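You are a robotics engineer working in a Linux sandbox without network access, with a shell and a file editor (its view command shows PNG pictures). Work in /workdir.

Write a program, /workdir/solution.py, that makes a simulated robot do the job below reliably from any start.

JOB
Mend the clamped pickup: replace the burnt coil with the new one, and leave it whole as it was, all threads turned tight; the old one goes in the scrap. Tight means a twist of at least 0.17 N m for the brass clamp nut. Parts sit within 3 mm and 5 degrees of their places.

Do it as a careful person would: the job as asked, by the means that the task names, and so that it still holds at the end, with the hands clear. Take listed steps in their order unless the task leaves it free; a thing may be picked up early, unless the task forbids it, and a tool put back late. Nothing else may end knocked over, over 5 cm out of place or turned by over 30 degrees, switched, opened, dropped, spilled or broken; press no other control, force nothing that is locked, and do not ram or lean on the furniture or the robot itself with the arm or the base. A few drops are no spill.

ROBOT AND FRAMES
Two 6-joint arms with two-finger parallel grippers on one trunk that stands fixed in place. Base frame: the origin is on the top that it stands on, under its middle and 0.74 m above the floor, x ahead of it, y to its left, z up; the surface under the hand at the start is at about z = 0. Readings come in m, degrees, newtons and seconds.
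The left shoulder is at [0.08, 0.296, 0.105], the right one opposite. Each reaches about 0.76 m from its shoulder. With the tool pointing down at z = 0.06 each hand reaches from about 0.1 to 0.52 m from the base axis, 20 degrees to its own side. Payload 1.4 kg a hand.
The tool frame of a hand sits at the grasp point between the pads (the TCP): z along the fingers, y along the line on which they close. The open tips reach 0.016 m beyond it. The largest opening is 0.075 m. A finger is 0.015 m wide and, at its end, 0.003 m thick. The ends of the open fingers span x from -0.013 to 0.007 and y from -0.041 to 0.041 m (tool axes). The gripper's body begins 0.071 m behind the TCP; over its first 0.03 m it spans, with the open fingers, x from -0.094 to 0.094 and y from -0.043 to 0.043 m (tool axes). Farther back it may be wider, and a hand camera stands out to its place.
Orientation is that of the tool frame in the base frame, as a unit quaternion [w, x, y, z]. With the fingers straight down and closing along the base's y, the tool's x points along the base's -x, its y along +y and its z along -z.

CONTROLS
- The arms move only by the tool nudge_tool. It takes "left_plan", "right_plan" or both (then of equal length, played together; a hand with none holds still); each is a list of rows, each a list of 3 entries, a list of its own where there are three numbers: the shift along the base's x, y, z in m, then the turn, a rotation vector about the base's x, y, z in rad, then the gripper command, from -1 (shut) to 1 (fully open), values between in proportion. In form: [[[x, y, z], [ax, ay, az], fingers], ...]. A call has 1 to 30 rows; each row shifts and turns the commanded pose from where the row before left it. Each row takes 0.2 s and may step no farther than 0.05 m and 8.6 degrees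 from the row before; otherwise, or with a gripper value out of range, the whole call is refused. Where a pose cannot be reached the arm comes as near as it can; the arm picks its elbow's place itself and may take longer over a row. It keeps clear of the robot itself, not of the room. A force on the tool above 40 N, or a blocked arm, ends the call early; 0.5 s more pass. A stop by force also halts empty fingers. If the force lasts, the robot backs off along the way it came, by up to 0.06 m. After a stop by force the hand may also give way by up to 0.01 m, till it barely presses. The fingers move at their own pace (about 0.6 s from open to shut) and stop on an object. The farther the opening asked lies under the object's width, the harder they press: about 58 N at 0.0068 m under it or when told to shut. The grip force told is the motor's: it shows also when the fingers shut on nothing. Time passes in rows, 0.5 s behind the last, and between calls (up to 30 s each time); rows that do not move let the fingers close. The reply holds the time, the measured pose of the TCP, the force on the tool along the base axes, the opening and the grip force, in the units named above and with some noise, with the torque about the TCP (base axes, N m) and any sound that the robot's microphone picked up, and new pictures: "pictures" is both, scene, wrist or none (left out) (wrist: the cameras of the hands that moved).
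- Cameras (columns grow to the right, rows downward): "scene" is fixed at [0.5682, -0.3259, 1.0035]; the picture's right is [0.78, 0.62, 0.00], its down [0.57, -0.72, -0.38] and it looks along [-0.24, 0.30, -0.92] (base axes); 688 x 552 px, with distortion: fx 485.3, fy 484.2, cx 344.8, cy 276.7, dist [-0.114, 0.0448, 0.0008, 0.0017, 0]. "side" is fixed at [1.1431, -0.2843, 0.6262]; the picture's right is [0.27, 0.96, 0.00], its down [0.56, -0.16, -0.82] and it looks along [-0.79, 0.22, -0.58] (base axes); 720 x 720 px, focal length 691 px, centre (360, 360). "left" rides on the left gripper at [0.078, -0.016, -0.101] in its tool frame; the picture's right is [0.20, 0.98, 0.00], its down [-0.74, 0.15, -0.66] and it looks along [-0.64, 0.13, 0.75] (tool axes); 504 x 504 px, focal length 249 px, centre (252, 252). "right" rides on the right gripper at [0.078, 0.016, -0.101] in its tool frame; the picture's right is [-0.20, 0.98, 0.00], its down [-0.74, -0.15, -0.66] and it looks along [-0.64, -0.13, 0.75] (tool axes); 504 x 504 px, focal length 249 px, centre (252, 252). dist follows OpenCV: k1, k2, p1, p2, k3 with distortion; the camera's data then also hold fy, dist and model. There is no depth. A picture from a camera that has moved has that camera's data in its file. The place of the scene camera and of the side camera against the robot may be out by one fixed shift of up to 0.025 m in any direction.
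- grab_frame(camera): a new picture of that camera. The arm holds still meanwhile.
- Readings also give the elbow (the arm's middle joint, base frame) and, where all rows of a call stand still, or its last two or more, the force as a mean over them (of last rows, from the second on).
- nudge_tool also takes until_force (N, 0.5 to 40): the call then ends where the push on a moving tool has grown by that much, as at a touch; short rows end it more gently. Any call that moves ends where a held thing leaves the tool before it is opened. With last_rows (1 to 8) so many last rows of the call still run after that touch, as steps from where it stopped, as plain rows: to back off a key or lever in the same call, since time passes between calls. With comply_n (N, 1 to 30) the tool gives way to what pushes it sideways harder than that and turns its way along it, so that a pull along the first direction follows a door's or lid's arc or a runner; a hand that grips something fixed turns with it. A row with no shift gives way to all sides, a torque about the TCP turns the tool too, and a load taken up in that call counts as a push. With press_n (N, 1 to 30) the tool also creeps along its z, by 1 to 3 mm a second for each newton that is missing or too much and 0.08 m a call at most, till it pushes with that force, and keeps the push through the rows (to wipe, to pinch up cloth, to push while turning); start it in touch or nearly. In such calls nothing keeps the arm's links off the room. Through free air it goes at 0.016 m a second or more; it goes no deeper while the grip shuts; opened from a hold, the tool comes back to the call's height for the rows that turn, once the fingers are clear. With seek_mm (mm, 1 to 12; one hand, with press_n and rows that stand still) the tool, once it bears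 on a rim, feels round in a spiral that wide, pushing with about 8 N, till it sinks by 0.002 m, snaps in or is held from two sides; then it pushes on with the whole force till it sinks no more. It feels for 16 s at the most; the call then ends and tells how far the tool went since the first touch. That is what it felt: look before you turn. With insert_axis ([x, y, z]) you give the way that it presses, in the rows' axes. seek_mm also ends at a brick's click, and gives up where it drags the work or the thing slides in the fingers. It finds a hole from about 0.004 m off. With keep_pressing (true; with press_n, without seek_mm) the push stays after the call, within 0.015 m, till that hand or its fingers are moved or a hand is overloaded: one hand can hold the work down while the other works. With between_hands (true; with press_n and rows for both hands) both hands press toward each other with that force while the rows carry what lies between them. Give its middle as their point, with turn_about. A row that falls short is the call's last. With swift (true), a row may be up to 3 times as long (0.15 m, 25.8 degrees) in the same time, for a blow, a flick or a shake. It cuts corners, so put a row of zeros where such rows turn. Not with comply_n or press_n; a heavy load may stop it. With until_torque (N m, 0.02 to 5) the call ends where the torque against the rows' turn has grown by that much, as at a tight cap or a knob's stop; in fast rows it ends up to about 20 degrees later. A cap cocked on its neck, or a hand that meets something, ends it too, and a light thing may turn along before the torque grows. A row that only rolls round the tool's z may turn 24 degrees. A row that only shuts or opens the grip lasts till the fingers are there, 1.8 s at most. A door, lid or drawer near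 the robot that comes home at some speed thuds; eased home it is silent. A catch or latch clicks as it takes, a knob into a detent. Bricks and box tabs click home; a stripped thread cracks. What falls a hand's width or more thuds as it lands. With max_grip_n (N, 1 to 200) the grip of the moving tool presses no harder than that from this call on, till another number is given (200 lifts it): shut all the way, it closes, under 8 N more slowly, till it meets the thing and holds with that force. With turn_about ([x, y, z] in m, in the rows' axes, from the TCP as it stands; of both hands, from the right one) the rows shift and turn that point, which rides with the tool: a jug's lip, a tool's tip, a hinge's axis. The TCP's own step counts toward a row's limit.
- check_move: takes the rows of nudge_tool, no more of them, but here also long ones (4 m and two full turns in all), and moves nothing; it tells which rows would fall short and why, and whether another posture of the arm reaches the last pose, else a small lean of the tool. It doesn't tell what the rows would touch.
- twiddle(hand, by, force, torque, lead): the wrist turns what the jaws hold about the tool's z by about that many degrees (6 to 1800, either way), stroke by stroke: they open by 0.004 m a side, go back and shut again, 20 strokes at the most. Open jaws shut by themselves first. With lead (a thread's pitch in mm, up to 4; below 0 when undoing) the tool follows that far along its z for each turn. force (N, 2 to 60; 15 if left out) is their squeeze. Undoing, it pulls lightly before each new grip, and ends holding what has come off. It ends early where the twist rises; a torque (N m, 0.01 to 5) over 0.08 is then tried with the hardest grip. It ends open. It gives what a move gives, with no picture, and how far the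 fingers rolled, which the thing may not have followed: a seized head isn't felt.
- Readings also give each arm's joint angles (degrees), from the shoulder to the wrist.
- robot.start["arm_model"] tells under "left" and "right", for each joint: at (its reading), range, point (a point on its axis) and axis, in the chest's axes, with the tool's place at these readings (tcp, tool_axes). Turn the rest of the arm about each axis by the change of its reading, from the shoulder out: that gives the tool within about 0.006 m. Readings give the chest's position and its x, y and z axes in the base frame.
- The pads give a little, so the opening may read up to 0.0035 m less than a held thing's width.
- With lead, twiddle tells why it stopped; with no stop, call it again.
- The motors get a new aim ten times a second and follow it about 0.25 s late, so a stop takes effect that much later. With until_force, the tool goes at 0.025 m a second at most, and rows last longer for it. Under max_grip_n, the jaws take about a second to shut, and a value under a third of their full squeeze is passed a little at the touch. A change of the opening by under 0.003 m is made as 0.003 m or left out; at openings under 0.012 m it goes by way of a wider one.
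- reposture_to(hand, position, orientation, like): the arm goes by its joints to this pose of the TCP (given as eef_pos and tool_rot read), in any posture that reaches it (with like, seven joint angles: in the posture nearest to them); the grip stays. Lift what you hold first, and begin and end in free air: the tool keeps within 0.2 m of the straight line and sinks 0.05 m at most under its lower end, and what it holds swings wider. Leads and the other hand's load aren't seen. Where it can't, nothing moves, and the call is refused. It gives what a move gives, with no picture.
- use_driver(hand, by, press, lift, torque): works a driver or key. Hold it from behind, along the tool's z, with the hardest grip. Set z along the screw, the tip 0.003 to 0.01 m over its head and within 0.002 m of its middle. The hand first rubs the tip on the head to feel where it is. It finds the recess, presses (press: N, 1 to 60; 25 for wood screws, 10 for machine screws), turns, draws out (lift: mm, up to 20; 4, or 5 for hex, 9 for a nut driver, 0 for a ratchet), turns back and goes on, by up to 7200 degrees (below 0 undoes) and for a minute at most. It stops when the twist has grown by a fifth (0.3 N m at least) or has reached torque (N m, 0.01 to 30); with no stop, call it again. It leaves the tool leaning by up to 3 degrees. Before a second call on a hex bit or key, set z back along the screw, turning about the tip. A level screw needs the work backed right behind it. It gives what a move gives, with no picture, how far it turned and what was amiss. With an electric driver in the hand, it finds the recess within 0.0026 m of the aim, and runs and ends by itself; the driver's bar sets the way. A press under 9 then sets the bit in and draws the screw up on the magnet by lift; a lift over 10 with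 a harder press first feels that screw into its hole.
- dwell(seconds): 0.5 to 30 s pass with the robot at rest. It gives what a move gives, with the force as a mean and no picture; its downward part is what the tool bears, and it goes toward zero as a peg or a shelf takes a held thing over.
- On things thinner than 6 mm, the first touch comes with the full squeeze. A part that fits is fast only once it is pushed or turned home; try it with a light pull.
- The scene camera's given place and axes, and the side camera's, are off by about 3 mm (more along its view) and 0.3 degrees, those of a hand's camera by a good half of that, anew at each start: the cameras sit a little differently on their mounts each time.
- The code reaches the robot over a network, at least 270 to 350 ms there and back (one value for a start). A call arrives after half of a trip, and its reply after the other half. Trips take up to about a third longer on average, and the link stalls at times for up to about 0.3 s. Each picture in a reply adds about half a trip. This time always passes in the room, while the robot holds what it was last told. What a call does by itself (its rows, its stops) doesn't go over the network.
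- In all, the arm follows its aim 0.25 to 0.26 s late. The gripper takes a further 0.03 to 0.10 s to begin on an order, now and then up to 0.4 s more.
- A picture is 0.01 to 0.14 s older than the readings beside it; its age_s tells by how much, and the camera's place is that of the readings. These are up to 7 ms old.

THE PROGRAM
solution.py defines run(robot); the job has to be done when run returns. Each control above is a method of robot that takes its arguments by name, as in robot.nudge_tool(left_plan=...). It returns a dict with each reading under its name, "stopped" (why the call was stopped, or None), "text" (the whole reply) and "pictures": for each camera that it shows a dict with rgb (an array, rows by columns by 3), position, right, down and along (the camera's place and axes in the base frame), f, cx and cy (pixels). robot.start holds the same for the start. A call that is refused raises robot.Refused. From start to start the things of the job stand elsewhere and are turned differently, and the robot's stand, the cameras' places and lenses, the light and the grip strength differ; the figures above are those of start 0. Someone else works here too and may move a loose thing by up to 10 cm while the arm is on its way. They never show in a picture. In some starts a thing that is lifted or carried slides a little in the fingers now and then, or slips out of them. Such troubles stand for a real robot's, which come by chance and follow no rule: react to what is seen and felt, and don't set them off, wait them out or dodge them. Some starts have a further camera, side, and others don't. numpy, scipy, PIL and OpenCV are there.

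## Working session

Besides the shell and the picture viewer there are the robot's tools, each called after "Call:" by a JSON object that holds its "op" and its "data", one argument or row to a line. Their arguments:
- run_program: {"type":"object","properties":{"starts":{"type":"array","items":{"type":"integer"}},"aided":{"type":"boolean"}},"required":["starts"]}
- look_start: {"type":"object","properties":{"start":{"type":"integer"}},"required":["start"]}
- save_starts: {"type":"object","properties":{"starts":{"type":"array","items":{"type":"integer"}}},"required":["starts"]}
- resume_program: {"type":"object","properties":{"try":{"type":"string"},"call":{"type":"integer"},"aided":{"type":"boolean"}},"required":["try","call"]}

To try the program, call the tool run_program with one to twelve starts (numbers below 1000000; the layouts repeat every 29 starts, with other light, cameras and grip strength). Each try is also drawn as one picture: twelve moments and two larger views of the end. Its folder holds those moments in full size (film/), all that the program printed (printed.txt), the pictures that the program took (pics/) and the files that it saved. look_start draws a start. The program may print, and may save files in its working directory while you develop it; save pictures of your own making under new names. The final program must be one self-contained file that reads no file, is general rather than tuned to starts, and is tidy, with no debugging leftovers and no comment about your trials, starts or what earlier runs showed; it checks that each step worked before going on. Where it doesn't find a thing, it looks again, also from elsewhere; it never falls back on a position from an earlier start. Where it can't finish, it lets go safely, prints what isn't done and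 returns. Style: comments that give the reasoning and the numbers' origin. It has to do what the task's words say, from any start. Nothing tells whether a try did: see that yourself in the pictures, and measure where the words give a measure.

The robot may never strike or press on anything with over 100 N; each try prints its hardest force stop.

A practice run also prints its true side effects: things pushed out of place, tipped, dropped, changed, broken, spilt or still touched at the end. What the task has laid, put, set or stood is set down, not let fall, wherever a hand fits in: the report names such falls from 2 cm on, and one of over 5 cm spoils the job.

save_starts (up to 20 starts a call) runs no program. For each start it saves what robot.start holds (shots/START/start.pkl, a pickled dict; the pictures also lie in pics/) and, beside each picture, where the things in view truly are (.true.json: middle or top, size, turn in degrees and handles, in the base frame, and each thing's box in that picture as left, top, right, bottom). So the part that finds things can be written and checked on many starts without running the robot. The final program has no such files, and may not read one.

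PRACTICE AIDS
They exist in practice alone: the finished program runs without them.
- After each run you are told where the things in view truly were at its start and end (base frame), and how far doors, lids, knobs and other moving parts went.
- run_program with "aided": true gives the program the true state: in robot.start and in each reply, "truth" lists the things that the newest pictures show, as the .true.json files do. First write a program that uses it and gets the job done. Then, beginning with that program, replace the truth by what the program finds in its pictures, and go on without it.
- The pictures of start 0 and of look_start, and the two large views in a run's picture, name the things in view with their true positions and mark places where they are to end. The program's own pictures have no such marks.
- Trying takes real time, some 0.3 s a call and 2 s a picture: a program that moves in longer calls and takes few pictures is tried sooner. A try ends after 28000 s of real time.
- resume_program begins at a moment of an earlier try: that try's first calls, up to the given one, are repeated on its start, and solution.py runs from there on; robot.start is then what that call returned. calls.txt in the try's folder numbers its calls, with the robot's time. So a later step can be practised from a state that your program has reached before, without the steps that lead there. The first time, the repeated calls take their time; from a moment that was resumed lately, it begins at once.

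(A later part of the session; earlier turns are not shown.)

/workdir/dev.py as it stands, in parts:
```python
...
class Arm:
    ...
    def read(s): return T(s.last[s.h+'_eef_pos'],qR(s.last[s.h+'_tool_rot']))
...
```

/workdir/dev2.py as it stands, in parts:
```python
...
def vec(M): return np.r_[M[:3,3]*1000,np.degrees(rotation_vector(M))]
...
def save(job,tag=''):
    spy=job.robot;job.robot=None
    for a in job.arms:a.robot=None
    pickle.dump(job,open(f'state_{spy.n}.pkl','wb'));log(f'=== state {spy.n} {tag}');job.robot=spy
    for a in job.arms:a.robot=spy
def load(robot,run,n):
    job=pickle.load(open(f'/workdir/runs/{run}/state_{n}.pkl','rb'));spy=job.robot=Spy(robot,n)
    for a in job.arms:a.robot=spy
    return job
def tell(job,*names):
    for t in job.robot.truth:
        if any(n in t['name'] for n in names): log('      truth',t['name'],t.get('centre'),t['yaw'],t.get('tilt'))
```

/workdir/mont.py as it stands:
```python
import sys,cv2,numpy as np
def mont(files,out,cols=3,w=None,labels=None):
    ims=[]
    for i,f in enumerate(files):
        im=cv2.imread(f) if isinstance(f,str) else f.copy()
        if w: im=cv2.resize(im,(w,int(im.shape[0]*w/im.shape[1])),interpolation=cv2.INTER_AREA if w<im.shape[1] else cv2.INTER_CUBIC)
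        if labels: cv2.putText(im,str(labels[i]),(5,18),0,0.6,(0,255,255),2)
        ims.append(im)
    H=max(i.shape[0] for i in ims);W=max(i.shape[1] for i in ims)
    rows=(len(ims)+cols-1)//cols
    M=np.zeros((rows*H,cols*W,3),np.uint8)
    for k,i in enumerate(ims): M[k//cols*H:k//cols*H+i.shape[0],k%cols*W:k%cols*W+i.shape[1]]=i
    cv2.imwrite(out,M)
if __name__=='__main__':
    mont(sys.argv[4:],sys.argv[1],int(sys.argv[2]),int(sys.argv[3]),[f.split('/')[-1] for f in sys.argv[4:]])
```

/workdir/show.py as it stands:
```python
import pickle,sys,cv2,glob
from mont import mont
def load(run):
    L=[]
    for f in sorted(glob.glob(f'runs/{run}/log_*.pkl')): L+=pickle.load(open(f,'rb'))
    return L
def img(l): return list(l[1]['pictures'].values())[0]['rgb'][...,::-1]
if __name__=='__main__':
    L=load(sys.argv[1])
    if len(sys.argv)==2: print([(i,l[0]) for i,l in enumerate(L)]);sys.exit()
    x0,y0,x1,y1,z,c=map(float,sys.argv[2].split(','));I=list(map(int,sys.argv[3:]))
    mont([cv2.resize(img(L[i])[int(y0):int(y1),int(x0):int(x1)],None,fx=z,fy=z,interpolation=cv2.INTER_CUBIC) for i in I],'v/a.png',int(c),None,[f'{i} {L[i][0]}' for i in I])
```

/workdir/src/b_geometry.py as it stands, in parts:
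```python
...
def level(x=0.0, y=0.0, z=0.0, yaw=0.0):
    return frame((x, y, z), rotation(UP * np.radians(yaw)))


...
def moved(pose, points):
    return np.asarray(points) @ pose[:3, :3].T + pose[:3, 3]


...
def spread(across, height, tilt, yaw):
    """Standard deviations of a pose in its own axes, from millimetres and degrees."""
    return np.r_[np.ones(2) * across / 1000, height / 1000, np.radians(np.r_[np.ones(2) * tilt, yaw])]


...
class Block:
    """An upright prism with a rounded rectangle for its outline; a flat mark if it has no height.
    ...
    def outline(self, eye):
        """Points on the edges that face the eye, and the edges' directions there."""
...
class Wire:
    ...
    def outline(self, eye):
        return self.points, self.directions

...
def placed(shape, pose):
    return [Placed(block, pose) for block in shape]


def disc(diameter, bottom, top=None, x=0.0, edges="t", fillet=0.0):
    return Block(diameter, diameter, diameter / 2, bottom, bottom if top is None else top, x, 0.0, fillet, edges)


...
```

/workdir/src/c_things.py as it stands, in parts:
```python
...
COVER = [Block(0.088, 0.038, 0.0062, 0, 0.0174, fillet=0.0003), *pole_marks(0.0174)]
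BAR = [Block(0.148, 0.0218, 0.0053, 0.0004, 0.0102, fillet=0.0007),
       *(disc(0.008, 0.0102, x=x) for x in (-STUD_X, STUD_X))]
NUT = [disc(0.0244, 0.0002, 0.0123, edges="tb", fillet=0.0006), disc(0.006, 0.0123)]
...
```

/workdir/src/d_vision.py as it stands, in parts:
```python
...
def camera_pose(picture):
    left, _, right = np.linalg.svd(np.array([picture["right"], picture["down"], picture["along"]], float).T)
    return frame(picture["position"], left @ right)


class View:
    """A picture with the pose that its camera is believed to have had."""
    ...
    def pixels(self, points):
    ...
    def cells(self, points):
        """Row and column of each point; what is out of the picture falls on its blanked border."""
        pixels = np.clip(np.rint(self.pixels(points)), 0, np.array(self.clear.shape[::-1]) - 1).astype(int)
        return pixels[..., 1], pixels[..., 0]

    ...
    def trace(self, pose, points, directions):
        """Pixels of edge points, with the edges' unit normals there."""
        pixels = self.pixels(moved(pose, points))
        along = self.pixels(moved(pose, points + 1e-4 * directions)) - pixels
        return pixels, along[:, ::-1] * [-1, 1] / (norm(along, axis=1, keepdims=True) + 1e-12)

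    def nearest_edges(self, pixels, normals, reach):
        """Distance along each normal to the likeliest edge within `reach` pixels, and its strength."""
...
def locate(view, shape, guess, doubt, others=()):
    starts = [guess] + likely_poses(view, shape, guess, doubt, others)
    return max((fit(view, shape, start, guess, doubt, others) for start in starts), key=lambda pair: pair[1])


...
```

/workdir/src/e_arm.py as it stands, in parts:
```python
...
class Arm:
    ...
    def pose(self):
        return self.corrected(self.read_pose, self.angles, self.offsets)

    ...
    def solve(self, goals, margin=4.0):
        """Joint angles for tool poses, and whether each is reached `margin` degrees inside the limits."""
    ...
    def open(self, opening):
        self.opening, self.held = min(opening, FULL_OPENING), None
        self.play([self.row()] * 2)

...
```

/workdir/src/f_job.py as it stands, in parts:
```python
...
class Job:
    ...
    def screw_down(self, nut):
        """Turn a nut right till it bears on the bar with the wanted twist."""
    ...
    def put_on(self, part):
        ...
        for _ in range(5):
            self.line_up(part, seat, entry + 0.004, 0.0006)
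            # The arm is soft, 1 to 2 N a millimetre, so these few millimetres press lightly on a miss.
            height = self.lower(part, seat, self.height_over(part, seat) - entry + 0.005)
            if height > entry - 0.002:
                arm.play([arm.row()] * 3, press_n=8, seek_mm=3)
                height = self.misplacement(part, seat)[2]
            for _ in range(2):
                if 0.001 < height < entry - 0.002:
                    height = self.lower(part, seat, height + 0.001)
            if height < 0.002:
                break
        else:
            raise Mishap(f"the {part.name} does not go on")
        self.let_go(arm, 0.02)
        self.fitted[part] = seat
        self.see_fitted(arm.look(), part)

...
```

```bash
cd /workdir; cut -c1-200 runs/013_start17/log.txt | head -90
```

```text
[327] travel<take<fetch t=732.7 r p=[400.9 -42.9  68.6] F=[3.5, 2.3, 1.2] M=[0.01, 0.0, 0.02] w=0.0524 j7=84.0
   [328] see new coil 0.99 at [397.2 -49.8  13.3] yaw 124.7 tilt 0.7
[329] settle<take<fetch t=736.6 r p=[401.9 -46.8  53.4] F=[-0.4, 0.4, 0.6] M=[0.01, 0.04, 0.02] w=0.0524 j7=85.0
[330] settle<take<fetch t=737.8 r p=[401.2 -47.4  49. ] F=[0.8, 0.9, 0.4] M=[-0.01, 0.02, -0.01] w=0.0524 j7=85.0
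   [331] see new coil 0.97 at [397.7 -50.9  12.7] yaw 124.5 tilt 1.1
[332] settle<take<fetch t=739.8 r p=[401.3 -48.5  31.7] F=[0.5, 0.5, 1.1] M=[0.0, 0.02, 0.01] w=0.0524 j7=85.1
[333] settle<take<fetch t=741.0 r p=[402.  -48.3  30.1] F=[-1.6, -0.2, 0.6] M=[0.0, 0.01, 0.06] w=0.0524 j7=85.1
[334] shut<take<fetch t=743.2 r p=[401.7 -48.2  29.5] F=[1.1, 1.0, 2.4] M=[-0.01, -0.01, 0.01] w=0.0293 j7=85.1
[335] lift<take<fetch t=745.1 r p=[402.6 -47.5  42.2] F=[-1.3, -0.3, -1.2] M=[-0.01, -0.01, -0.02] w=0.0293 j7=85.1
   [336] held new coil 0.93 at [398.8 -49.1  25. ] yaw 124.2 tilt 1.6
[338] travel<put_on<run t=748.8 r p=[ 263.9 -173.2   98.4] F=[1.9, 0.7, -0.9] M=[0.03, 0.02, -0.02] w=0.0293 j7=49.3
   [339] held new coil 0.95 at [ 259.9 -173.8   80. ] yaw 154.5 tilt 1.0
   [339] see jig 0.92 at [ 260.1 -174.7   -0.9] yaw 155.0 tilt 0.6
      error [ 0.2  0.1 56.   0.3  0.1 -0.5]
[340] settle<line_up<put_on t=751.1 r p=[ 263.9 -173.1   58.2] F=[0.3, -0.3, -0.8] M=[0.0, 0.0, -0.03] w=0.0293 j7=48.7
[341] settle<line_up<put_on t=752.3 r p=[ 264.2 -173.4   57.7] F=[-0.1, 0.7, 0.7] M=[-0.03, 0.02, -0.05] w=0.0293 j7=48.6
[342] settle<line_up<put_on t=753.5 r p=[ 264.9 -173.6   57.8] F=[-2.1, -1.1, -1.0] M=[0.04, -0.02, -0.01] w=0.0293 j7=48.4
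[343] settle<line_up<put_on t=754.7 r p=[ 264.6 -173.6   58.4] F=[0.9, 0.5, -0.7] M=[0.01, 0.01, 0.01] w=0.0293 j7=48.4
   [344] held new coil 0.94 at [ 260.4 -174.2   40.2] yaw 155.4 tilt 1.2
   [344] see jig 0.89 at [ 259.5 -174.4   -0.4] yaw 155.1 tilt 1.1
      error [-1.   0.1 15.7  0.1  0.   0.2]
[345] settle<line_up<put_on t=756.6 r p=[ 264.2 -173.2   59.3] F=[1.9, 0.9, 0.2] M=[0.02, -0.02, 0.04] w=0.0293 j7=48.7
[346] settle<line_up<put_on t=757.8 r p=[ 263.3 -173.8   58.8] F=[1.7, 0.5, -0.8] M=[-0.01, -0.02, 0.04] w=0.0293 j7=48.6
[347] settle<line_up<put_on t=759.0 r p=[ 263.4 -173.6   58.6] F=[0.6, 0.5, 0.5] M=[0.03, 0.03, 0.02] w=0.0293 j7=48.8
[348] settle<line_up<put_on t=760.2 r p=[ 262.5 -172.7   58.6] F=[0.5, -1.4, 0.2] M=[-0.01, -0.01, 0.0] w=0.0293 j7=48.8
   [349] held new coil 0.95 at [ 258.3 -173.2   40.5] yaw 155.3 tilt 1.0
   [349] see jig 0.86 at [ 259.3 -173.5   -0.7] yaw 155.3 tilt 1.0
      error [ 0.6  0.7 16.1  0.2 -0.2  0. ]
[350] settle<line_up<put_on t=762.1 r p=[ 263.1 -171.8   58.5] F=[2.0, 1.1, -0.3] M=[-0.02, -0.01, 0.0] w=0.0293 j7=48.8
[351] settle<line_up<put_on t=763.3 r p=[ 263.9 -172.5   58.4] F=[0.5, -0.8, -1.1] M=[0.0, 0.01, 0.03] w=0.0293 j7=48.8
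[352] settle<line_up<put_on t=764.5 r p=[ 263.7 -172.5   58.7] F=[0.3, -0.3, -1.7] M=[-0.01, 0.0, 0.0] w=0.0293 j7=48.8
[353] settle<line_up<put_on t=765.7 r p=[ 263.8 -172.5   58.6] F=[0.0, 1.2, -0.4] M=[-0.01, 0.04, -0.04] w=0.0293 j7=48.8
   [354] held new coil 0.95 at [ 259.7 -173.    40.4] yaw 155.2 tilt 0.9
   [354] see jig 0.87 at [ 259.9 -174.1   -0.5] yaw 155.1 tilt 1.0
      error [ 0.3 -0.3 15.8 -0.1 -0.   0.1]
[355] lower<put_on<run t=768.0 r p=[ 263.2 -172.3   51.2] F=[-0.5, 0.0, 0.2] M=[-0.02, -0.01, 0.0] w=0.0293 j7=48.8
   [356] held new coil 0.90 at [ 259.1 -172.9   32.9] yaw 155.2 tilt 0.9
   [356] see jig 0.87 at [ 259.6 -173.8   -0.5] yaw 155.1 tilt 1.1
      error [ 0.5 -0.1  8.4 -0.2  0.   0.1]
[357] lower<put_on<run t=770.5 r p=[ 262.8 -172.1   43.7] F=[3.8, 0.5, 13.4] M=[-0.24, 0.09, 0.03] w=0.0293 j7=48.8
   [358] held new coil 0.97 at [ 258.1 -172.4   26.3] yaw 155.2 tilt 0.8
   [358] see jig 0.87 at [ 259.3 -173.7   -1.3] yaw 155.1 tilt 1.1
      error [ 1.4 -0.2  2.7 -0.3 -1.1  0.1]
[359] lower<put_on<run t=772.5 r p=[ 262.4 -172.    42.8] F=[0.4, -1.0, 23.2] M=[-0.18, -0.2, -0.01] w=0.0293 j7=48.7
   [360] held new coil 0.93 at [ 257.6 -172.2   25.7] yaw 155.1 tilt 0.8
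   [360] see jig 0.85 at [ 259.  -173.8   -2. ] yaw 155.2 tilt 1.1
      error [ 1.7 -0.3  2.7 -0.5 -1.  -0. ]
[361] settle<line_up<put_on t=774.4 r p=[ 263.7 -172.3   49.5] F=[-1.5, -1.1, -1.2] M=[0.04, 0.0, 0.0] w=0.0293 j7=49.0
[362] settle<line_up<put_on t=775.6 r p=[ 264. -173.   56.] F=[2.2, 0.9, -1.3] M=[-0.01, 0.01, 0.0] w=0.0293 j7=49.3
[363] settle<line_up<put_on t=776.8 r p=[ 264.  -172.9   56.4] F=[-1.1, 0.0, -1.7] M=[0.02, -0.03, 0.02] w=0.0293 j7=49.3
[364] settle<line_up<put_on t=778.0 r p=[ 263.1 -172.4   56.1] F=[-1.8, -0.6, -0.5] M=[0.02, -0.01, 0.02] w=0.0293 j7=49.3
   [365] held new coil 0.92 at [ 259.  -173.2   38.5] yaw 155.4 tilt 1.7
   [365] see jig 0.89 at [ 259.3 -173.5   -0.8] yaw 155.3 tilt 1.2
      error [-0.   0.6 14.2  0.5  0.1  0.1]
[366] settle<line_up<put_on t=779.9 r p=[ 263.2 -172.4   56.9] F=[-0.2, 0.5, -2.3] M=[-0.02, -0.04, -0.01] w=0.0293 j7=49.3
[367] settle<line_up<put_on t=781.1 r p=[ 263.6 -171.9   57.8] F=[0.7, 1.1, 0.0] M=[-0.04, 0.01, -0.04] w=0.0293 j7=49.3
[368] settle<line_up<put_on t=782.4 r p=[ 263.2 -171.5   59. ] F=[-1.5, 0.0, -1.2] M=[0.03, -0.03, -0.01] w=0.0293 j7=49.3
[369] settle<line_up<put_on t=783.6 r p=[ 262.3 -172.1   57.7] F=[1.2, -0.1, -0.3] M=[0.0, 0.04, 0.04] w=0.0293 j7=49.3
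   [370] held new coil 0.97 at [ 258.1 -172.6   40.2] yaw 155.2 tilt 0.9
   [370] see jig 0.90 at [ 259.5 -173.7   -0.5] yaw 155.2 tilt 1.1
      error [ 1.3  0.3 15.7 -0.1 -0.1  0.1]
[371] settle<line_up<put_on t=785.4 r p=[ 263.2 -172.3   57.9] F=[-2.7, -1.1, -1.7] M=[-0.01, 0.0, 0.02] w=0.0293 j7=49.2
[372] settle<line_up<put_on t=786.6 r p=[ 264.3 -172.    58.3] F=[0.3, -0.7, -0.2] M=[0.02, 0.02, -0.02] w=0.0293 j7=49.2
[373] settle<line_up<put_on t=787.8 r p=[ 263.6 -172.3   58. ] F=[-1.3, -1.0, -0.4] M=[0.0, 0.05, -0.01] w=0.0293 j7=49.2
   [374] held new coil 0.93 at [ 259.4 -172.9   40.5] yaw 155.3 tilt 1.2
   [374] see jig 0.84 at [ 259.3 -173.7   -0.6] yaw 155.2 tilt 1.1
      error [-0.1 -0.  16.1  0.2 -0.   0.1]
[375] lower<put_on<run t=790.3 r p=[ 263.5 -172.2   49.6] F=[0.2, 0.1, 0.4] M=[-0.01, 0.0, 0.0] w=0.0293 j7=49.3
   [376] held new coil 0.95 at [ 259.1 -172.8   32.2] yaw 155.3 tilt 1.2
   [376] see jig 0.87 at [ 259.6 -173.7   -0.8] yaw 155.2 tilt 1.1
      error [ 0.4 -0.1  8.   0.2 -0.2  0.1]
[377] lower<put_on<run t=792.7 r p=[ 263.4 -172.1   43.4] F=[2.3, -0.5, 15.7] M=[0.05, -0.12, -0.04] w=0.0293 j7=49.2
   [378] held new coil 0.94 at [ 258.7 -172.6   26.3] yaw 155.4 tilt 1.2
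   [378] see jig 0.85 at [ 259.2 -173.6   -1.3] yaw 155.3 tilt 0.9
      error [ 0.7 -0.3  2.6  0.2 -0.9  0.1]
[379] lower<put_on<run t=794.8 r p=[ 262.6 -171.9   42.6] F=[2.7, -2.1, 22.7] M=[-0.06, -0.08, -0.03] w=0.0293 j7=49.2
   [380] held new coil 0.98 at [ 257.9 -172.4   25.6] yaw 155.4 tilt 1.2
   [380] see jig 0.88 at [ 258.4 -173.4   -1.7] yaw 155.4 tilt 0.3
      error [ 0.7 -0.7  2.3  0.9 -1.   0. ]
[381] settle<line_up<put_on t=796.7 r p=[ 263.5 -173.5   48.9] F=[0.4, 1.8, -1.2] M=[0.01, -0.01, -0.03] w=0.0293 j7=49.0
[382] settle<line_up<put_on t=797.9 r p=[ 263.  -172.5   56. ] F=[0.0, -1.3, -1.9] M=[0.02, 0.03, 0.0] w=0.0293 j7=49.0
[383] settle<line_up<put_on t=799.1 r p=[ 263.  -172.4   56.8] F=[1.3, 0.2, -1.6] M=[0.05, -0.01, -0.02] w=0.0293 j7=49.0
[384] settle<line_up<put_on t=800.3 r p=[ 262.5 -173.4   57.6] F=[-1.3, -1.4, -1.5] M=[0.01, -0.01, 0.04] w=0.0293 j7=49.3
   [385] held new coil 0.98 at [ 258.6 -174.    40. ] yaw 155.3 tilt 0.9
   [385] see jig 0.92 at [ 259.5 -173.7   -0.5] yaw 155.1 tilt 0.8
      error [ 0.1  0.7 15.5  0.4 -0.1  0.2]
[386] settle<line_up<put_on t=802.1 r p=[ 262.7 -173.4   57.9] F=[-0.2, -0.9, -1.4] M=[0.03, 0.01, 0.03] w=0.0293 j7=49.4
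[387] settle<line_up<put_on t=803.4 r p=[ 262.2 -172.8   57.4] F=[1.4, -0.1, -0.3] M=[-0.01, 0.04, 0.01] w=0.0293 j7=49.6
[388] settle<line_up<put_on t=804.6 r p=[ 262.6 -172.8   57.9] F=[0.8, 0.0, -1.5] M=[0.02, 0.01, 0.03] w=0.0293 j7=49.6
   [389] held new coil 0.98 at [ 258.8 -173.3   40.3] yaw 155.1 tilt 0.9
```

```bash
cd /workdir; grep -n "truth\|===" runs/012_start17/log.txt | head -40; ls runs/013_start17 runs/013_start17/pics | head -30; python3 - <<'E'
import json,glob
for f in sorted(glob.glob('/workdir/runs/013_start17/pics/*.json'))[-3:]:
    print(f,open(f).read()[:600])
E
```

```text
19:=== state 22 surveyed
148:      truth potting jig [0.266, -0.179, 0.033] -23.0 0
149:      truth brass clamp nut [0.209, -0.155, 0.059] -23.0 0
150:      truth brass clamp nut [0.385, -0.241, 0.006] -143.0 0
151:=== state 145 off clamp nut
279:      truth potting jig [0.265, -0.175, 0.033] -25.0 0
280:      truth brass clamp nut [0.146, -0.112, 0.006] -128.0 0
281:      truth brass clamp nut [0.385, -0.241, 0.006] -143.0 0
282:=== state 266 off clamp nut
300:      truth potting jig [0.265, -0.175, 0.033] -25.0 0
301:      truth blue clamp bar [0.194, -0.242, 0.005] -25.0 0
302:=== state 286 off clamp bar
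320:      truth potting jig [0.265, -0.175, 0.033] -25.0 0
321:      truth cream pickup cover [0.317, -0.091, 0.009] -10.0 0
322:=== state 306 off cover
339:      truth potting jig [0.265, -0.175, 0.033] -25.0 0
340:      truth new coil [0.403, -0.053, 0.016] 124.0 0
341:      truth burnt coil [0.285, -0.004, 0.007] -10.0 0
342:      truth coil board [0.528, 0.004, 0.005] 1.0 0
343:=== state 325 off burnt coil
runs/013_start17:
calls.txt
dbg
film
film.png
log.txt
pics
printed.txt
solution.py

runs/013_start17/pics:
372_right.json
372_right.png
375_right.json
375_right.png
378_right.json
378_right.png
383_right.json
383_right.png
387_right.json
387_right.png
392_right.json
392_right.png
397_right.json
397_right.png
402_right.json
402_right.png
404_right.json
404_right.png
406_right.json
/workdir/runs/013_start17/pics/466_right.json {"position": [0.1892, -0.1245, 0.1435], "right": [0.5838, 0.8109, 0.0393], "down": [0.5475, -0.429, 0.7185], "along": [0.5994, -0.398, -0.6944], "f": 249.3, "cx": 252.0, "cy": 252.0, "age_s": 0.092}
/workdir/runs/013_start17/pics/468_right.json {"position": [0.1897, -0.1248, 0.1383], "right": [0.5863, 0.8091, 0.0395], "down": [0.5465, -0.4311, 0.7179], "along": [0.5979, -0.3993, -0.695], "f": 249.3, "cx": 252.0, "cy": 252.0, "age_s": 0.074}
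/workdir/runs/013_start17/pics/470_right.json {"position": [0.1895, -0.1247, 0.1375], "right": [0.5854, 0.8098, 0.0398], "down": [0.5472, -0.4309, 0.7176], "along": [0.5982, -0.3984, -0.6953], "f": 249.3, "cx": 252.0, "cy": 252.0, "age_s": 0.079}
```

```bash
cd /workdir; D=runs/013_start17/dbg; python3 - <<'E'
import cv2
from mont import mont
D='runs/013_start17/dbg/'
mont([cv2.imread(D+f)[50:700,250:800] for f in ('0358_held_newcoil.jpg','0358_see_jig.jpg','0378_held_newcoil.jpg')],'v/a.png',3,660)
E
```

```text
(no output)
```

View /workdir/v/a.png

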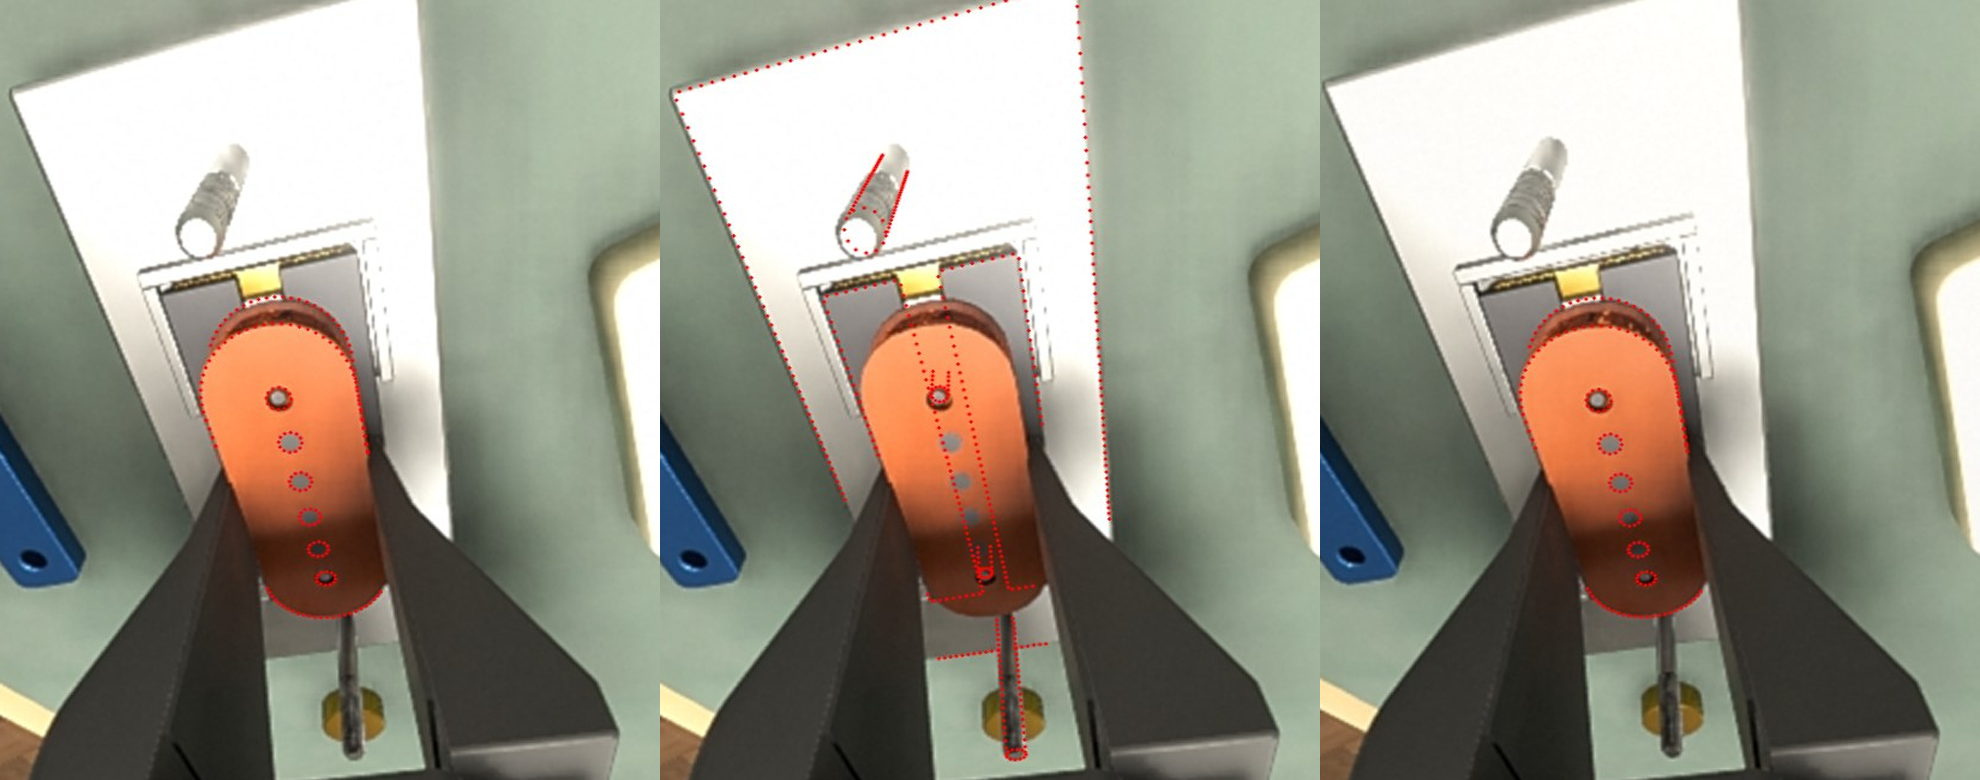

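```bash
cd /workdir; grep "^   \[" runs/012_start17/log.txt | sed -n '1,10p;24,70p' | cut -c1-150; sed -n 1,60p ba.py
```

```text
   [4] see jig 0.96 at [ 268.5 -178.2    1. ] yaw 158.2 tilt 0.9
   [7] see jig 0.96 at [ 263.9 -177.5   -0. ] yaw 158.4 tilt 0.1
   [10] see jig 0.94 at [ 262.2 -179.7   -0.7] yaw 158.3 tilt 0.2
   [12] see jig 0.89 at [ 259.2 -177.6    0. ] yaw 157.7 tilt 0.3
   [14] see jig 0.85 at [ 260.1 -178.1   -0.3] yaw 157.9 tilt 0.2
   [18] see jig 0.89 at [ 260.6 -176.8    0.4] yaw 158.1 tilt 0.2
   [20] see jig 0.92 at [ 260.6 -177.4    0.3] yaw 157.7 tilt 0.4
   [22] see jig 0.88 at [ 259.7 -177.4   -0.9] yaw 157.5 tilt 0.7
   [26] see jig 0.94 at [ 260.7 -179.3   -0. ] yaw 157.3 tilt 0.3
   [26] fitted clamp nut 0.89 at [ 317.9 -202.9   53. ] yaw 157.3 tilt 0.3 rel [-61.9  -0.   53.   -0.    0.1   0. ]
   [131] fitted clamp nut 0.88 at [ 318.7 -202.1   58.7] yaw 157.6 tilt 0.2 rel [-62.5  -0.1  58.6  -0.   -0.1  -0. ]
   [137] held clamp nut 0.83 at [ 319.3 -200.6   74.7] yaw -88.7 tilt 1.8
   [141] held clamp nut 0.87 at [ 379.  -239.9   26.5] yaw -28.8 tilt 0.3
   [145] see clamp nut 0.89 at [ 380.4 -239.     0.8] yaw -28.6 tilt 0.4
   [147] see jig 0.92 at [ 261.  -177.5    0.2] yaw 157.7 tilt 0.2
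   [147] fitted clamp nut 0.85 at [ 203.5 -153.8   52.7] yaw 157.7 tilt 0.2 rel [62.  -0.1 52.7 -0.   0.  -0. ]
   [151] see jig 0.86 at [ 261.5 -178.1    0.1] yaw 157.4 tilt 0.2
   [151] fitted clamp nut 0.82 at [ 204.  -154.3   52.6] yaw 157.4 tilt 0.3 rel [62.1 -0.1 52.7 -0.   0.1 -0. ]
   [168] see jig 0.90 at [ 261.  -177.1    0. ] yaw 157.7 tilt 0.3
   [168] fitted clamp nut 0.90 at [ 203.4 -153.5   53.7] yaw 157.7 tilt 0.3 rel [62.1 -0.2 53.8  0.1  0.1 -0. ]
   [185] see jig 0.89 at [ 260.6 -176.4   -0.1] yaw 157.2 tilt 0.2
   [185] fitted clamp nut 0.85 at [ 203.5 -152.6   54.7] yaw 157.2 tilt 0.3 rel [61.8  0.  54.8 -0.1  0.  -0. ]
   [201] see jig 0.91 at [ 260.1 -175.     0.5] yaw 156.5 tilt 0.2
   [201] fitted clamp nut 0.90 at [ 203.2 -150.5   56.4] yaw 156.5 tilt 0.3 rel [61.9  0.  55.9 -0.1 -0.   0. ]
   [219] see jig 0.93 at [ 259.9 -173.8    0.3] yaw 156.1 tilt 0.1
   [219] fitted clamp nut 0.87 at [ 203.4 -148.6   57.5] yaw 156.1 tilt 0.1 rel [61.8 -0.2 57.2  0.  -0.1  0. ]
   [235] see jig 0.88 at [ 259.6 -173.2    0.6] yaw 155.5 tilt 0.2
   [235] fitted clamp nut 0.82 at [ 203.4 -147.3   58.9] yaw 155.5 tilt 0.2 rel [61.9 -0.1 58.4 -0.   0.   0. ]
   [252] see jig 0.92 at [ 259.8 -172.9    0.5] yaw 155.2 tilt 0.4
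   [252] fitted clamp nut 0.84 at [ 203.4 -147.2   59.4] yaw 155.2 tilt 0.4 rel [62.  -0.2 58.9  0.  -0.   0. ]
   [256] held clamp nut 0.77 at [ 203.1 -148.6   76. ] yaw -74.8 tilt 2.1
   [260] held clamp nut 0.88 at [ 140.7 -111.5   26.2] yaw -15.3 tilt 1.7
   [266] see clamp nut 1.00 at [ 139.  -109.5    4.4] yaw -14.9 tilt 0.8
   [269] see jig 0.97 at [ 259.2 -173.2   -0.5] yaw 155.4 tilt 0.5
   [271] see jig 0.94 at [ 259.5 -173.4   -0.2] yaw 155.3 tilt 0.8
   [278] held clamp bar 0.96 at [ 259.2 -173.1   68.9] yaw 155.4 tilt 0.7
   [282] held clamp bar 0.92 at [ 192.1 -239.9   25.7] yaw 154.8 tilt 1.3
   [286] see clamp bar 0.98 at [ 189.  -242.2   -3.4] yaw 155.7 tilt 3.5
   [289] see jig 0.88 at [ 259.4 -173.    -0.2] yaw 155.3 tilt 0.3
   [292] see jig 0.86 at [ 259.3 -173.     0.1] yaw 155.3 tilt 0.4
   [298] held cover 0.87 at [ 259.5 -171.8   42.6] yaw 155.1 tilt 0.8
   [302] held cover 0.86 at [308.5 -89.4  29.1] yaw 169.8 tilt 0.5
   [306] see cover 0.83 at [311.9 -88.6   2.7] yaw 169.9 tilt 0.7
   [309] see jig 0.88 at [ 260.1 -174.2   -0.3] yaw 155.0 tilt 0.7
   [311] see jig 0.87 at [ 260.  -174.5   -0.4] yaw 154.9 tilt 1.0
   [315] held burnt coil 0.84 at [ 259.2 -173.4   39.2] yaw 154.9 tilt 1.0
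   [319] held burnt coil 0.94 at [280.    0.   28.5] yaw 169.9 tilt 0.1
   [325] see burnt coil 0.93 at [279.1  -1.    4.9] yaw 170.0 tilt 0.2
   [328] see new coil 0.75 at [398.6 -52.2   8.4] yaw 124.5 tilt 2.9
   [331] see new coil 0.97 at [396.7 -51.6  13.8] yaw 124.8 tilt 0.5
   [337] held new coil 0.95 at [397.1 -52.8  24.8] yaw 124.8 tilt 0.3
   [340] held new coil 0.97 at [ 258.6 -172.8   81.7] yaw -24.5 tilt 0.9
   [340] see jig 0.94 at [ 260.2 -174.6   -0.7] yaw 155.0 tilt 0.7
   [345] held new coil 0.95 at [ 261.2 -174.2   41.2] yaw -24.9 tilt 1.1
   [345] see jig 0.94 at [ 259.4 -173.2   -0.5] yaw 155.2 tilt 0.7
   [350] held new coil 0.98 at [ 258.7 -172.6   40.1] yaw -24.6 tilt 0.8
   [350] see jig 0.93 at [ 259.4 -173.1   -0.3] yaw 155.2 tilt 0.7
import numpy as np,cv2,pickle,sys
from scipy.spatial.transform import Rotation
exec(open('src/b_geometry.py').read())
import geo
from show import load
from mont import mont
P0=dict(bf=.5,bl=160,bw=70,bz=18,sx=62,sd=5,sz=66,nd=24.5,nz=65,nb=53,nf=.5,nh=6,barl=148,barw=22,barc=5,barz=53,barb=43,barf=.5,barh=8,
 cl=88,cw=38,cc=6,cz=43,cb=25,cf=1,cdot=4.5,cp=10,ol=79,ow=30,oz=38,ob=25,oh=4.8,odot=4.5,op=10,px=25,pd=3,pz=37,ml=88,mw=16,my=12,mz=25)
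def shapes(P):
    p={k:v/1000 for k,v in P.items()};globals().update(p)
    B=[Block(bl,bw,0,0,bz,edges='t',fillet=bf)]+[disc(sd,bz,sz,s*sx,'ts') for s in(-1,1)]
    mag=[Block(ml,mw,0,bz,mz,y=s*my,edges='t') for s in(-1,1)]
    pins=[disc(pd,mz,pz,s*px,'ts') for s in(-1,1)]
    nuts=sum([[disc(nd,nb,nz,s*sx,'tb',nf),disc(nh,nz,x=s*sx)] for s in(-1,1)],[])
    bar=[Block(barl,barw,barc,barb,barz,fillet=barf)];holes=[disc(barh,barz,x=s*sx) for s in(-1,1)]
    cov=[Block(cl,cw,cc,cb,cz,fillet=cf)]+[disc(cdot,cz,x=(i-2.5)*cp) for i in range(6)]
    coil=[Block(ol,ow,ow/2,ob,oz)]+[disc(odot,oz,x=(i-2.5)*op) for i in range(1,5)]
    return dict(full=B+cov+bar+nuts,nonuts=B+cov+bar+holes,nobar=B+cov,nocover=B+mag+coil,nocoil=B+mag+pins)
data=[]
D=pickle.load(open('cal.pkl','rb'))
for s,(J,h,m,O) in D.items():
    L=load(f'007_start{s}')
    for k,(l,o) in enumerate(zip(L,O)):
        if o['score']>.75 and (o['tag']!='hyst'): data.append(['full',geo.View(l[1]['pictures'][h]),o['M']])
data=data[::2]
J=level(.302,.216,0,-119);S=shapes(P0)
al={'bar over':'nonuts','bar at':'nonuts','cover over':'nobar','cover at':'nobar','burnt over':'nocover','burnt at':'nocover'}
for l in load('009_start2'):
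    t=al.get(l[0],l[0])
    if t in S:
        v=geo.View(l[1]['pictures']['left']);G={'nonuts':geo.BASE+geo.COVER+geo.BAR,'nobar':geo.BASE+geo.COVER}.get(t,geo.BASE);M,i=max([geo.fit(v,G,m) for _,m in geo.coarse(v,G,inv(v.pose)@J,R=24)],key=lambda a:a[1]['score']);data.append([t,v,M])
P=dict(P0);keys=list(P)
sig=np.array([.01 if k in('sx','px','sz','barl') else .05 if k in('bz',) else .15 if k in('barw','cl','cw','ol','ow') else .3 if k in('barz','cz','oz','nz','barb','cb') else 1 for k in keys])
for it,L in enumerate([4,3,3,2,2,1.5,1.5,1.5]):
    S=shapes(P);Sd=[shapes({**P,k:P[k]+1e-4}) for k in keys]
    HH=np.diag(1/sig**2);bb=-np.array([P[k]-P0[k] for k in keys])/sig**2;R=[]
    for d in data:
        t,v,M=d;eye=inv(M)[:3,3]
        for rep in range(2):
            X,Dn,I=outline_of(S[t],M);uv,n,tg=geo.outline(v,M,X,Dn);o,g=geo.peaks(v,uv,n,tg,L)
            Jp=np.stack([((v.px(moved(M@twist(e*1e-5),X))-uv)*n).sum(1)/1e-5 for e in np.eye(6)],1);x=np.zeros(6)
            for k in range(5):
                r=o-Jp@x;w=np.clip((g-8)/30,0,1)/(1+(r/(L*.35))**2)**2*(uv>3).all(1);x=np.linalg.solve(Jp.T@(Jp*w[:,None]),Jp.T@(w*o))
            M0=M;M=M@twist(x)
        d[2]=M;r=o-Jp@x;eye=inv(M0)[:3,3]
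        A=np.vstack([b.outline(eye)[0] for b in S[t]]);idx=np.array([np.argmin(norm(A-p,axis=1)) for p in X]);Jg=np.zeros((len(X),len(keys)))
        for j,s2 in enumerate(Sd):
            A2=np.vstack([b.outline(eye)[0] for b in s2[t]])
            if A2.shape==A.shape: Jg[:,j]=((v.px(moved(M0,A2[idx]))-uv)*n).sum(1)/1e-4
        Jg[abs(Jg)>20]=0;w=w*.2
        Hp=Jp.T@(Jp*w[:,None]);C=Jp.T@(Jg*w[:,None]);HH+=Jg.T@(Jg*w[:,None])-C.T@inv(Hp)@C;bb+=Jg.T@(w*r);R.append(np.median(abs(r)))
    dx=np.linalg.solve(HH,bb)
    for k,a in zip(keys,dx):P[k]+=a
    print(it,np.mean(R))
print({k:round(float(v),2) for k,v in P.items()})
ims=[]
for t in ['nonuts','nobar','nocover','nocoil']:
    _,v,M=[d for d in data if d[0]==t][3];X,Dn,I=outline_of(shapes(P)[t],M);z=4
    im=cv2.resize(v.rgb[...,::-1],None,fx=z,fy=z,interpolation=cv2.INTER_CUBIC);uv=(v.px(moved(M,X))+.5)*z-.5
    for a in uv: cv2.circle(im,tuple(np.round(a*16).astype(int)),14,(0,0,255),-1,cv2.LINE_AA,4)
```

```bash
cd /workdir; cat > t6.py <<'E'
from dev2 import *
import json
from show import load as ld
def pic(run,n):
    import glob
    f=glob.glob(f'runs/{run}/pics/{n:03d}_*.json')[0];d=json.load(open(f));d['rgb']=cv2.imread(f[:-4]+'png')[...,::-1];return d
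def hv(p):
    v=View(p,camera_pose(p));v.clear[BODY_ROW-60:]=0;return v
sets=[]
J17=level(.265,-.175,0,-25);J2=level(.302,.216,0,-119)
for n,t in((312,'bar'),(314,'bar'),(332,'cover'),(335,'cover'),(352,'coil'),(354,'coil')): sets.append((f'17/{n}',pic('012_start17',n),J17,t))
for n in (404,406): sets.append((f'17h/{n}',pic('013_start17',n),J17,'coil'))
for l in ld('009_start2'):
    t={'bar over':'bar','bar at':'bar','nonuts':'bar','cover over':'cover','cover at':'cover','nobar':'cover','burnt over':'coil','burnt at':'coil','nocover':'coil'}.get(l[0])
    if t: sets.append(('2/'+l[0],l[1]['pictures']['left'],J2,t))
S=dict(bar=(BAR,.043),cover=(COVER,.025),coil=(COIL,.025))
out=[]
for name,p,J,t in sets:
    v=hv(p);sh,z=S[t];part=placed(sh,level(z=z))
    full=JIG+part+(placed(COVER,level(z=.025)) if t=='bar' else MAGNETS if t=='coil' else [])
    M,m=locate(v,full,J,spread(10,5,3,3))
    B,mb=fit(v,JIG,M,M,spread(3,3,2,2),placed(full[3:],M),reaches=(3,2,1.5,1.5))
    P,mp=fit(v,sh,M@level(z=z),M@level(z=z),spread(3,4,2,2),reaches=(4,3,2,1.5,1.5))
    print(f'{name:14s} {t:6s} {m:.2f} {mb:.2f} {mp:.2f} part-base',vec(inv(B@level(z=z))@P),' full-base',vec(inv(B)@M)[:3],'eye',moved(inv(B),v.pose[:3,3])*1000)
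    out.append((name,t,p,M))
pickle.dump(out,open('seated.pkl','wb'))
E
python3 t6.py
```

```text
17/312         bar    0.94 0.91 0.96 part-base [ 0.1  0.2  0.1  0.4 -0.2 -0. ]  full-base [0.  0.  0.3] eye [-76.1  18.3 218. ]
17/314         bar    0.91 0.88 0.95 part-base [ 0.3  0.2  0.8 -1.7 -1.3  0.3]  full-base [0.  0.1 0.3] eye [-78.3  16.  180.8]
17/332         cover  0.89 0.93 0.87 part-base [-0.   0.4  1.7  0.6 -0.5 -0.1]  full-base [-0.3  0.1  0.5] eye [-79.5  16.6 199.2]
17/335         cover  0.86 0.91 0.81 part-base [ 0.3  0.2  0.6  0.7  0.6 -0.2]  full-base [-0.   0.   0.1] eye [-77.9  16.2 167.9]
17/352         coil   0.88 0.94 0.91 part-base [-0.9  0.7  2.8 -1.1  0.7 -0.2]  full-base [ 0.  -0.1  0.4] eye [-79.2  16.9 197.4]
17/354         coil   0.84 0.84 0.94 part-base [-1.3  0.6  2.9  0.4  1.  -0. ]  full-base [-0.   0.   0.3] eye [-78.   16.3 167.3]
17h/404        coil   0.59 0.43 0.86 part-base [ 0.1 -0.7  1.1 -1.5 -0.5 -0. ]  full-base [0.2 0.1 1.2] eye [-77.6  22.1 145.2]
17h/406        coil   0.75 0.80 0.90 part-base [-1.3  0.6  2.1 -0.7  0.7 -0.1]  full-base [0.1 0.3 0.7] eye [-78.5  17.9 145.2]
2/nonuts       bar    0.96 0.94 0.98 part-base [ 0.1  0.2  0.5 -0.7  0.8 -0. ]  full-base [-0.  -0.3  0.2] eye [-55.2 -47.2 187.3]
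2/nonuts       bar    0.96 0.94 0.96 part-base [-0.6  0.3  0.2  0.5 -0.3 -0.2]  full-base [-0.2 -0.1  0.5] eye [  9.7 -72.9 192.5]
2/nonuts       bar    0.94 0.88 0.97 part-base [-0.1 -0.2  0.6  0.7 -0.1 -0.1]  full-base [-0.1  0.   0.4] eye [ 70.5 -38.7 189.8]
2/nonuts       bar    0.93 0.92 0.96 part-base [-0.7 -0.4  0.4 -1.1 -0.4 -0.2]  full-base [ 0.1 -0.1  0.8] eye [ 75.7  10.5 190.8]
2/bar over     bar    0.90 0.84 0.95 part-base [-0.4 -0.   0.3 -3.5  0.1 -0.2]  full-base [ 0.  -0.   0.3] eye [ 76.2  17.7 178. ]
2/bar at       bar    0.83 0.78 0.87 part-base [-0.3  0.1 -0.3 -1.2 -0.2 -0.3]  full-base [-0.   0.3  0.2] eye [ 77.8  18.8 160.5]
2/nobar        cover  0.92 0.88 1.00 part-base [-0.7 -0.5  1.2 -0.3  0.7  0.2]  full-base [-0.  -0.   0.1] eye [-53.6 -53.6 191.7]
2/nobar        cover  0.96 0.93 0.98 part-base [ 0.3 -0.4  0.6 -0.7 -0.3 -0.3]  full-base [0.1 0.1 0.2] eye [ 15.4 -75.9 189.9]
2/nobar        cover  0.93 0.89 0.98 part-base [ 0.1 -0.   0.1 -1.1 -0.  -0.1]  full-base [ 0.  -0.2 -0. ] eye [ 70.1 -37.4 189. ]
2/nobar        cover  0.96 0.91 0.92 part-base [-0.1  0.1  0.3  0.4 -0.5 -0.2]  full-base [0.3 0.1 0.4] eye [ 79.3  13.9 189.6]
2/cover over   cover  0.89 0.88 0.87 part-base [-0.3  0.2  0.3  1.4 -0.6  0.3]  full-base [-0.   0.   0.2] eye [ 77.2  16.  159.8]
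2/cover at     cover  0.85 0.76 0.93 part-base [-0.5  0.1 -0.3  0.7 -0.2  0.1]  full-base [-0.   0.   0.1] eye [ 75.3  17.9 143. ]
2/nocover      coil   0.91 0.92 0.98 part-base [-0.9 -0.5  1.8  0.3  0.5  0.2]  full-base [-0.  -0.1  0. ] eye [-55.3 -52.1 192. ]
2/nocover      coil   0.95 0.95 0.96 part-base [-0.2 -0.4  1.2 -0.3  0.1  0. ]  full-base [-0.1 -0.1  0.2] eye [ 11.3 -64.5 193.1]
2/nocover      coil   0.91 0.87 0.98 part-base [ 0.5 -0.5  1.9  0.1 -0.6 -0.3]  full-base [-0.1 -0.1  0.5] eye [ 70.1 -33.4 189.8]
2/nocover      coil   0.91 0.87 0.96 part-base [ 1.   0.3  2.2 -0.1 -0.8  0.3]  full-base [0.  0.1 0.6] eye [ 82.3  15.8 183.9]
2/burnt over   coil   0.81 0.74 0.83 part-base [ 1.3 -0.2  2.  -0.1 -1.   0.1]  full-base [0.4 0.  0.5] eye [ 79.6  14.8 152.7]
2/burnt at     coil   0.81 0.72 0.94 part-base [ 1.4  0.2  1.5 -0.4 -0.8  0.6]  full-base [-0.  -0.1 -0. ] eye [ 79.2  16.3 138.4]
```

```bash
cd /workdir; cat > t7.py <<'E'
from dev2 import *
D=pickle.load(open('seated.pkl','rb'))
def hv(p):
    v=View(p,camera_pose(p));v.clear[BODY_ROW-60:]=0;return v
def shape(t,p):
    l,w,c,top,bot,sp,dd=p/1000
    if t=='coil': return [Block(l,w,w/2,bot,top)]+[disc(dd,top,x=sp*(i-2.5)) for i in range(6)]
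    if t=='cover': return [Block(l,w,c,bot,top,fillet=.0003)]+[disc(dd,top,x=sp*(i-2.5)) for i in range(6)]
    return [Block(l,w,c,bot,top,fillet=.0007)]+[disc(dd,top,x=s*sp) for s in(-1,1)]
for t,p,z in (('coil',[79,30,15,13,0,10,4.7],.025),('cover',[88,38,6.2,17.4,0,10,4.7],.025),('bar',[148,21.8,5.3,10.2,.4,62,8],.043)):
    p=np.array(p,float);items=[]
    for name,tt,pic,M in D:
        if tt==t and 'h/' not in name:
            v=hv(pic);sh=shape(t,p);full=JIG+placed(sh,level(z=z))+(MAGNETS if t=='coil' else [])
            B,_=fit(v,JIG+(MAGNETS if t=='coil' else []),M,M,spread(3,3,2,2),placed(placed(sh,level(z=z)),M),reaches=(3,2,1.5,1.5));items.append((v,B@level(z=z)))
    for reach in (4,3,2,2,1.5,1.5):
        A=[];b=[];W=[]
        for v,M in items:
            eye=moved(inv(M),v.pose[:3,3]);cat=lambda q:[np.vstack(a) for a in zip(*[k.outline(eye) for k in shape(t,q)])]
            X,Dn=cat(p);px,n=v.trace(M,X,Dn);g,s=v.nearest_edges(px,n,reach);J=np.zeros((len(X),7))
            for j in range(7):
                X2=cat(p+1e-4*np.eye(7)[j])[0]
                if X2.shape==X.shape: J[:,j]=((v.pixels(moved(M,X2))-px)*n).sum(1)/1e-4
            J[abs(J)>20]=0
            A.append(J);b.append(g);W.append(np.clip((s-8)/30,0,1)*(v.clear[v.cells(moved(M,X))]>0))
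        A,b,W=np.vstack(A),np.concatenate(b),np.concatenate(W);x=np.zeros(7)
        for k in range(6):
            w=W/(1+((b-A@x)/(.35*reach))**2)**2;x=np.linalg.solve(A.T*w@A+np.eye(7)*.5,A.T@(w*b))
        p+=x
    print(t,np.round(p,2).tolist(),np.median(abs(b-A@x)))
E
python3 t7.py
```

```text
coil [79.89, 30.3, 15.0, 13.24, 0.02, 9.97, 4.82] 0.3214777935590308
cover [88.18, 37.78, 6.27, 17.84, -1.01, 9.97, 4.82] 0.29050386943692075
bar [147.38, 21.65, 4.94, 10.78, 1.31, 62.06, 7.52] 0.4036869447127744
```

```bash
cd /workdir; sed -i 's/^COIL = .*/COIL = [Block(0.080, 0.0304, 0.0152, 0, 0.0133), *pole_marks(0.0133)]/; s/^COVER = .*/COVER = [Block(0.0882, 0.038, 0.0062, 0, 0.0178, fillet=0.0003), *pole_marks(0.0178)]/; s/^BAR = \[Block(0.148, 0.0218, 0.0053, 0.0004, 0.0102/BAR = [Block(0.148, 0.0218, 0.0053, 0.0006, 0.0105/; s/disc(0.008, 0.0102, x=x)/disc(0.0078, 0.0105, x=x)/' src/c_things.py; python3 t6.py | cut -c1-90
```

```text
17/312         bar    0.94 0.90 0.96 part-base [ 0.1  0.2 -0.3  0.5 -0.3 -0. ]  full-base 
17/314         bar    0.91 0.88 0.94 part-base [ 0.3  0.2 -0.1 -0.6 -1.6  0.4]  full-base 
17/332         cover  0.91 0.93 0.87 part-base [-0.4  0.4  1.6  0.5  0.2 -0.2]  full-base 
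17/335         cover  0.90 0.91 0.85 part-base [-0.2  0.5  1.1  1.7  0.7 -0.3]  full-base 
17/352         coil   0.87 0.95 0.90 part-base [-0.   0.5  0.6 -1.2  0.5 -0.2]  full-base 
17/354         coil   0.87 0.84 0.91 part-base [-0.3  0.3  0.9 -0.3  0.8 -0.1]  full-base 
17h/404        coil   0.59 0.74 0.45 part-base [-1.1  0.1  3.3 -0.5 -0.7 -0.6]  full-base 
17h/406        coil   0.78 0.74 0.88 part-base [-0.4  0.2  0.9 -0.1 -0.1  0.1]  full-base 
2/nonuts       bar    0.95 0.91 0.97 part-base [-0.1  0.2 -0.2 -0.2  0.5 -0.1]  full-base 
2/nonuts       bar    0.96 0.94 0.96 part-base [-0.6  0.4 -0.2  0.7 -0.3 -0.2]  full-base 
2/nonuts       bar    0.94 0.91 0.95 part-base [-0.2  0.1  0.5  0.2 -0.3 -0.1]  full-base 
2/nonuts       bar    0.93 0.93 0.95 part-base [-0.5 -0.2 -0.1 -1.4 -0.  -0.2]  full-base 
2/bar over     bar    0.90 0.85 0.94 part-base [-0.3 -0.   0.  -3.5  0.1 -0.2]  full-base 
2/bar at       bar    0.83 0.77 0.90 part-base [-0.5 -0.   0.8 -1.6  0.1 -0.1]  full-base 
2/nobar        cover  0.94 0.89 1.00 part-base [-0.5 -0.3  0.5 -0.2  0.7  0.2]  full-base 
2/nobar        cover  0.95 0.93 0.98 part-base [ 0.3 -0.2 -0.2 -0.5 -0.2 -0.2]  full-base 
2/nobar        cover  0.93 0.88 0.98 part-base [ 0.1  0.1 -0.5 -0.9 -0.  -0.1]  full-base 
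2/nobar        cover  0.93 0.94 0.96 part-base [-0.4  0.1  0.8  1.4 -1.4  0.1]  full-base 
2/cover over   cover  0.91 0.89 0.90 part-base [-0.3  0.1  0.2  0.5  0.6 -0.1]  full-base 
2/cover at     cover  0.84 0.76 0.91 part-base [-0.7  0.  -1.   0.5 -0.2  0.1]  full-base 
2/nocover      coil   0.95 0.92 0.99 part-base [-0.3  0.1 -0.1  0.4  0.2  0.1]  full-base 
2/nocover      coil   0.96 0.94 0.96 part-base [-0.3  0.3 -0.6 -0.3  0.2  0. ]  full-base 
2/nocover      coil   0.94 0.92 0.99 part-base [-0.3 -0.1  0.6  0.3 -0.6 -0.1]  full-base 
2/nocover      coil   0.92 0.93 0.97 part-base [-0.  -0.6 -0.3 -0.7 -0.2 -0. ]  full-base 
2/burnt over   coil   0.81 0.74 0.84 part-base [ 0.2 -0.4  0.2 -0.1 -0.6  0. ]  full-base 
2/burnt at     coil   0.84 0.77 0.93 part-base [ 0.3 -0.1  1.2 -0.7 -0.5  0.4]  full-base 
```

```bash
cd /workdir; sed -i 's/if 0.001 < height < entry - 0.002:/if 0.002 < height < entry - 0.002:/; s/            if height < 0.002:/            if height < 0.003:/' src/f_job.py; cat > solution.py <<'E'
import sys;sys.path.insert(0,'/workdir')
from dev2 import *
def run(robot):
    job=load(robot,'012_start17',325)
    for p in job.parts+[job.jig,job.tray]: p.grip=None
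    job.coil.shape=job.burnt.shape=COIL;job.cover.shape=COVER;job.bar.shape=BAR
    for p in (job.coil,job.cover,job.bar,*job.nuts):
        job.put_on(p);tell(job,p.name.split()[-1],'jig');save(job,'on '+p.name)
    for p in job.nuts:
        job.screw_down(p);tell(job,'nut','jig');save(job,'down '+p.name)
E
```

```text
(no output)
```

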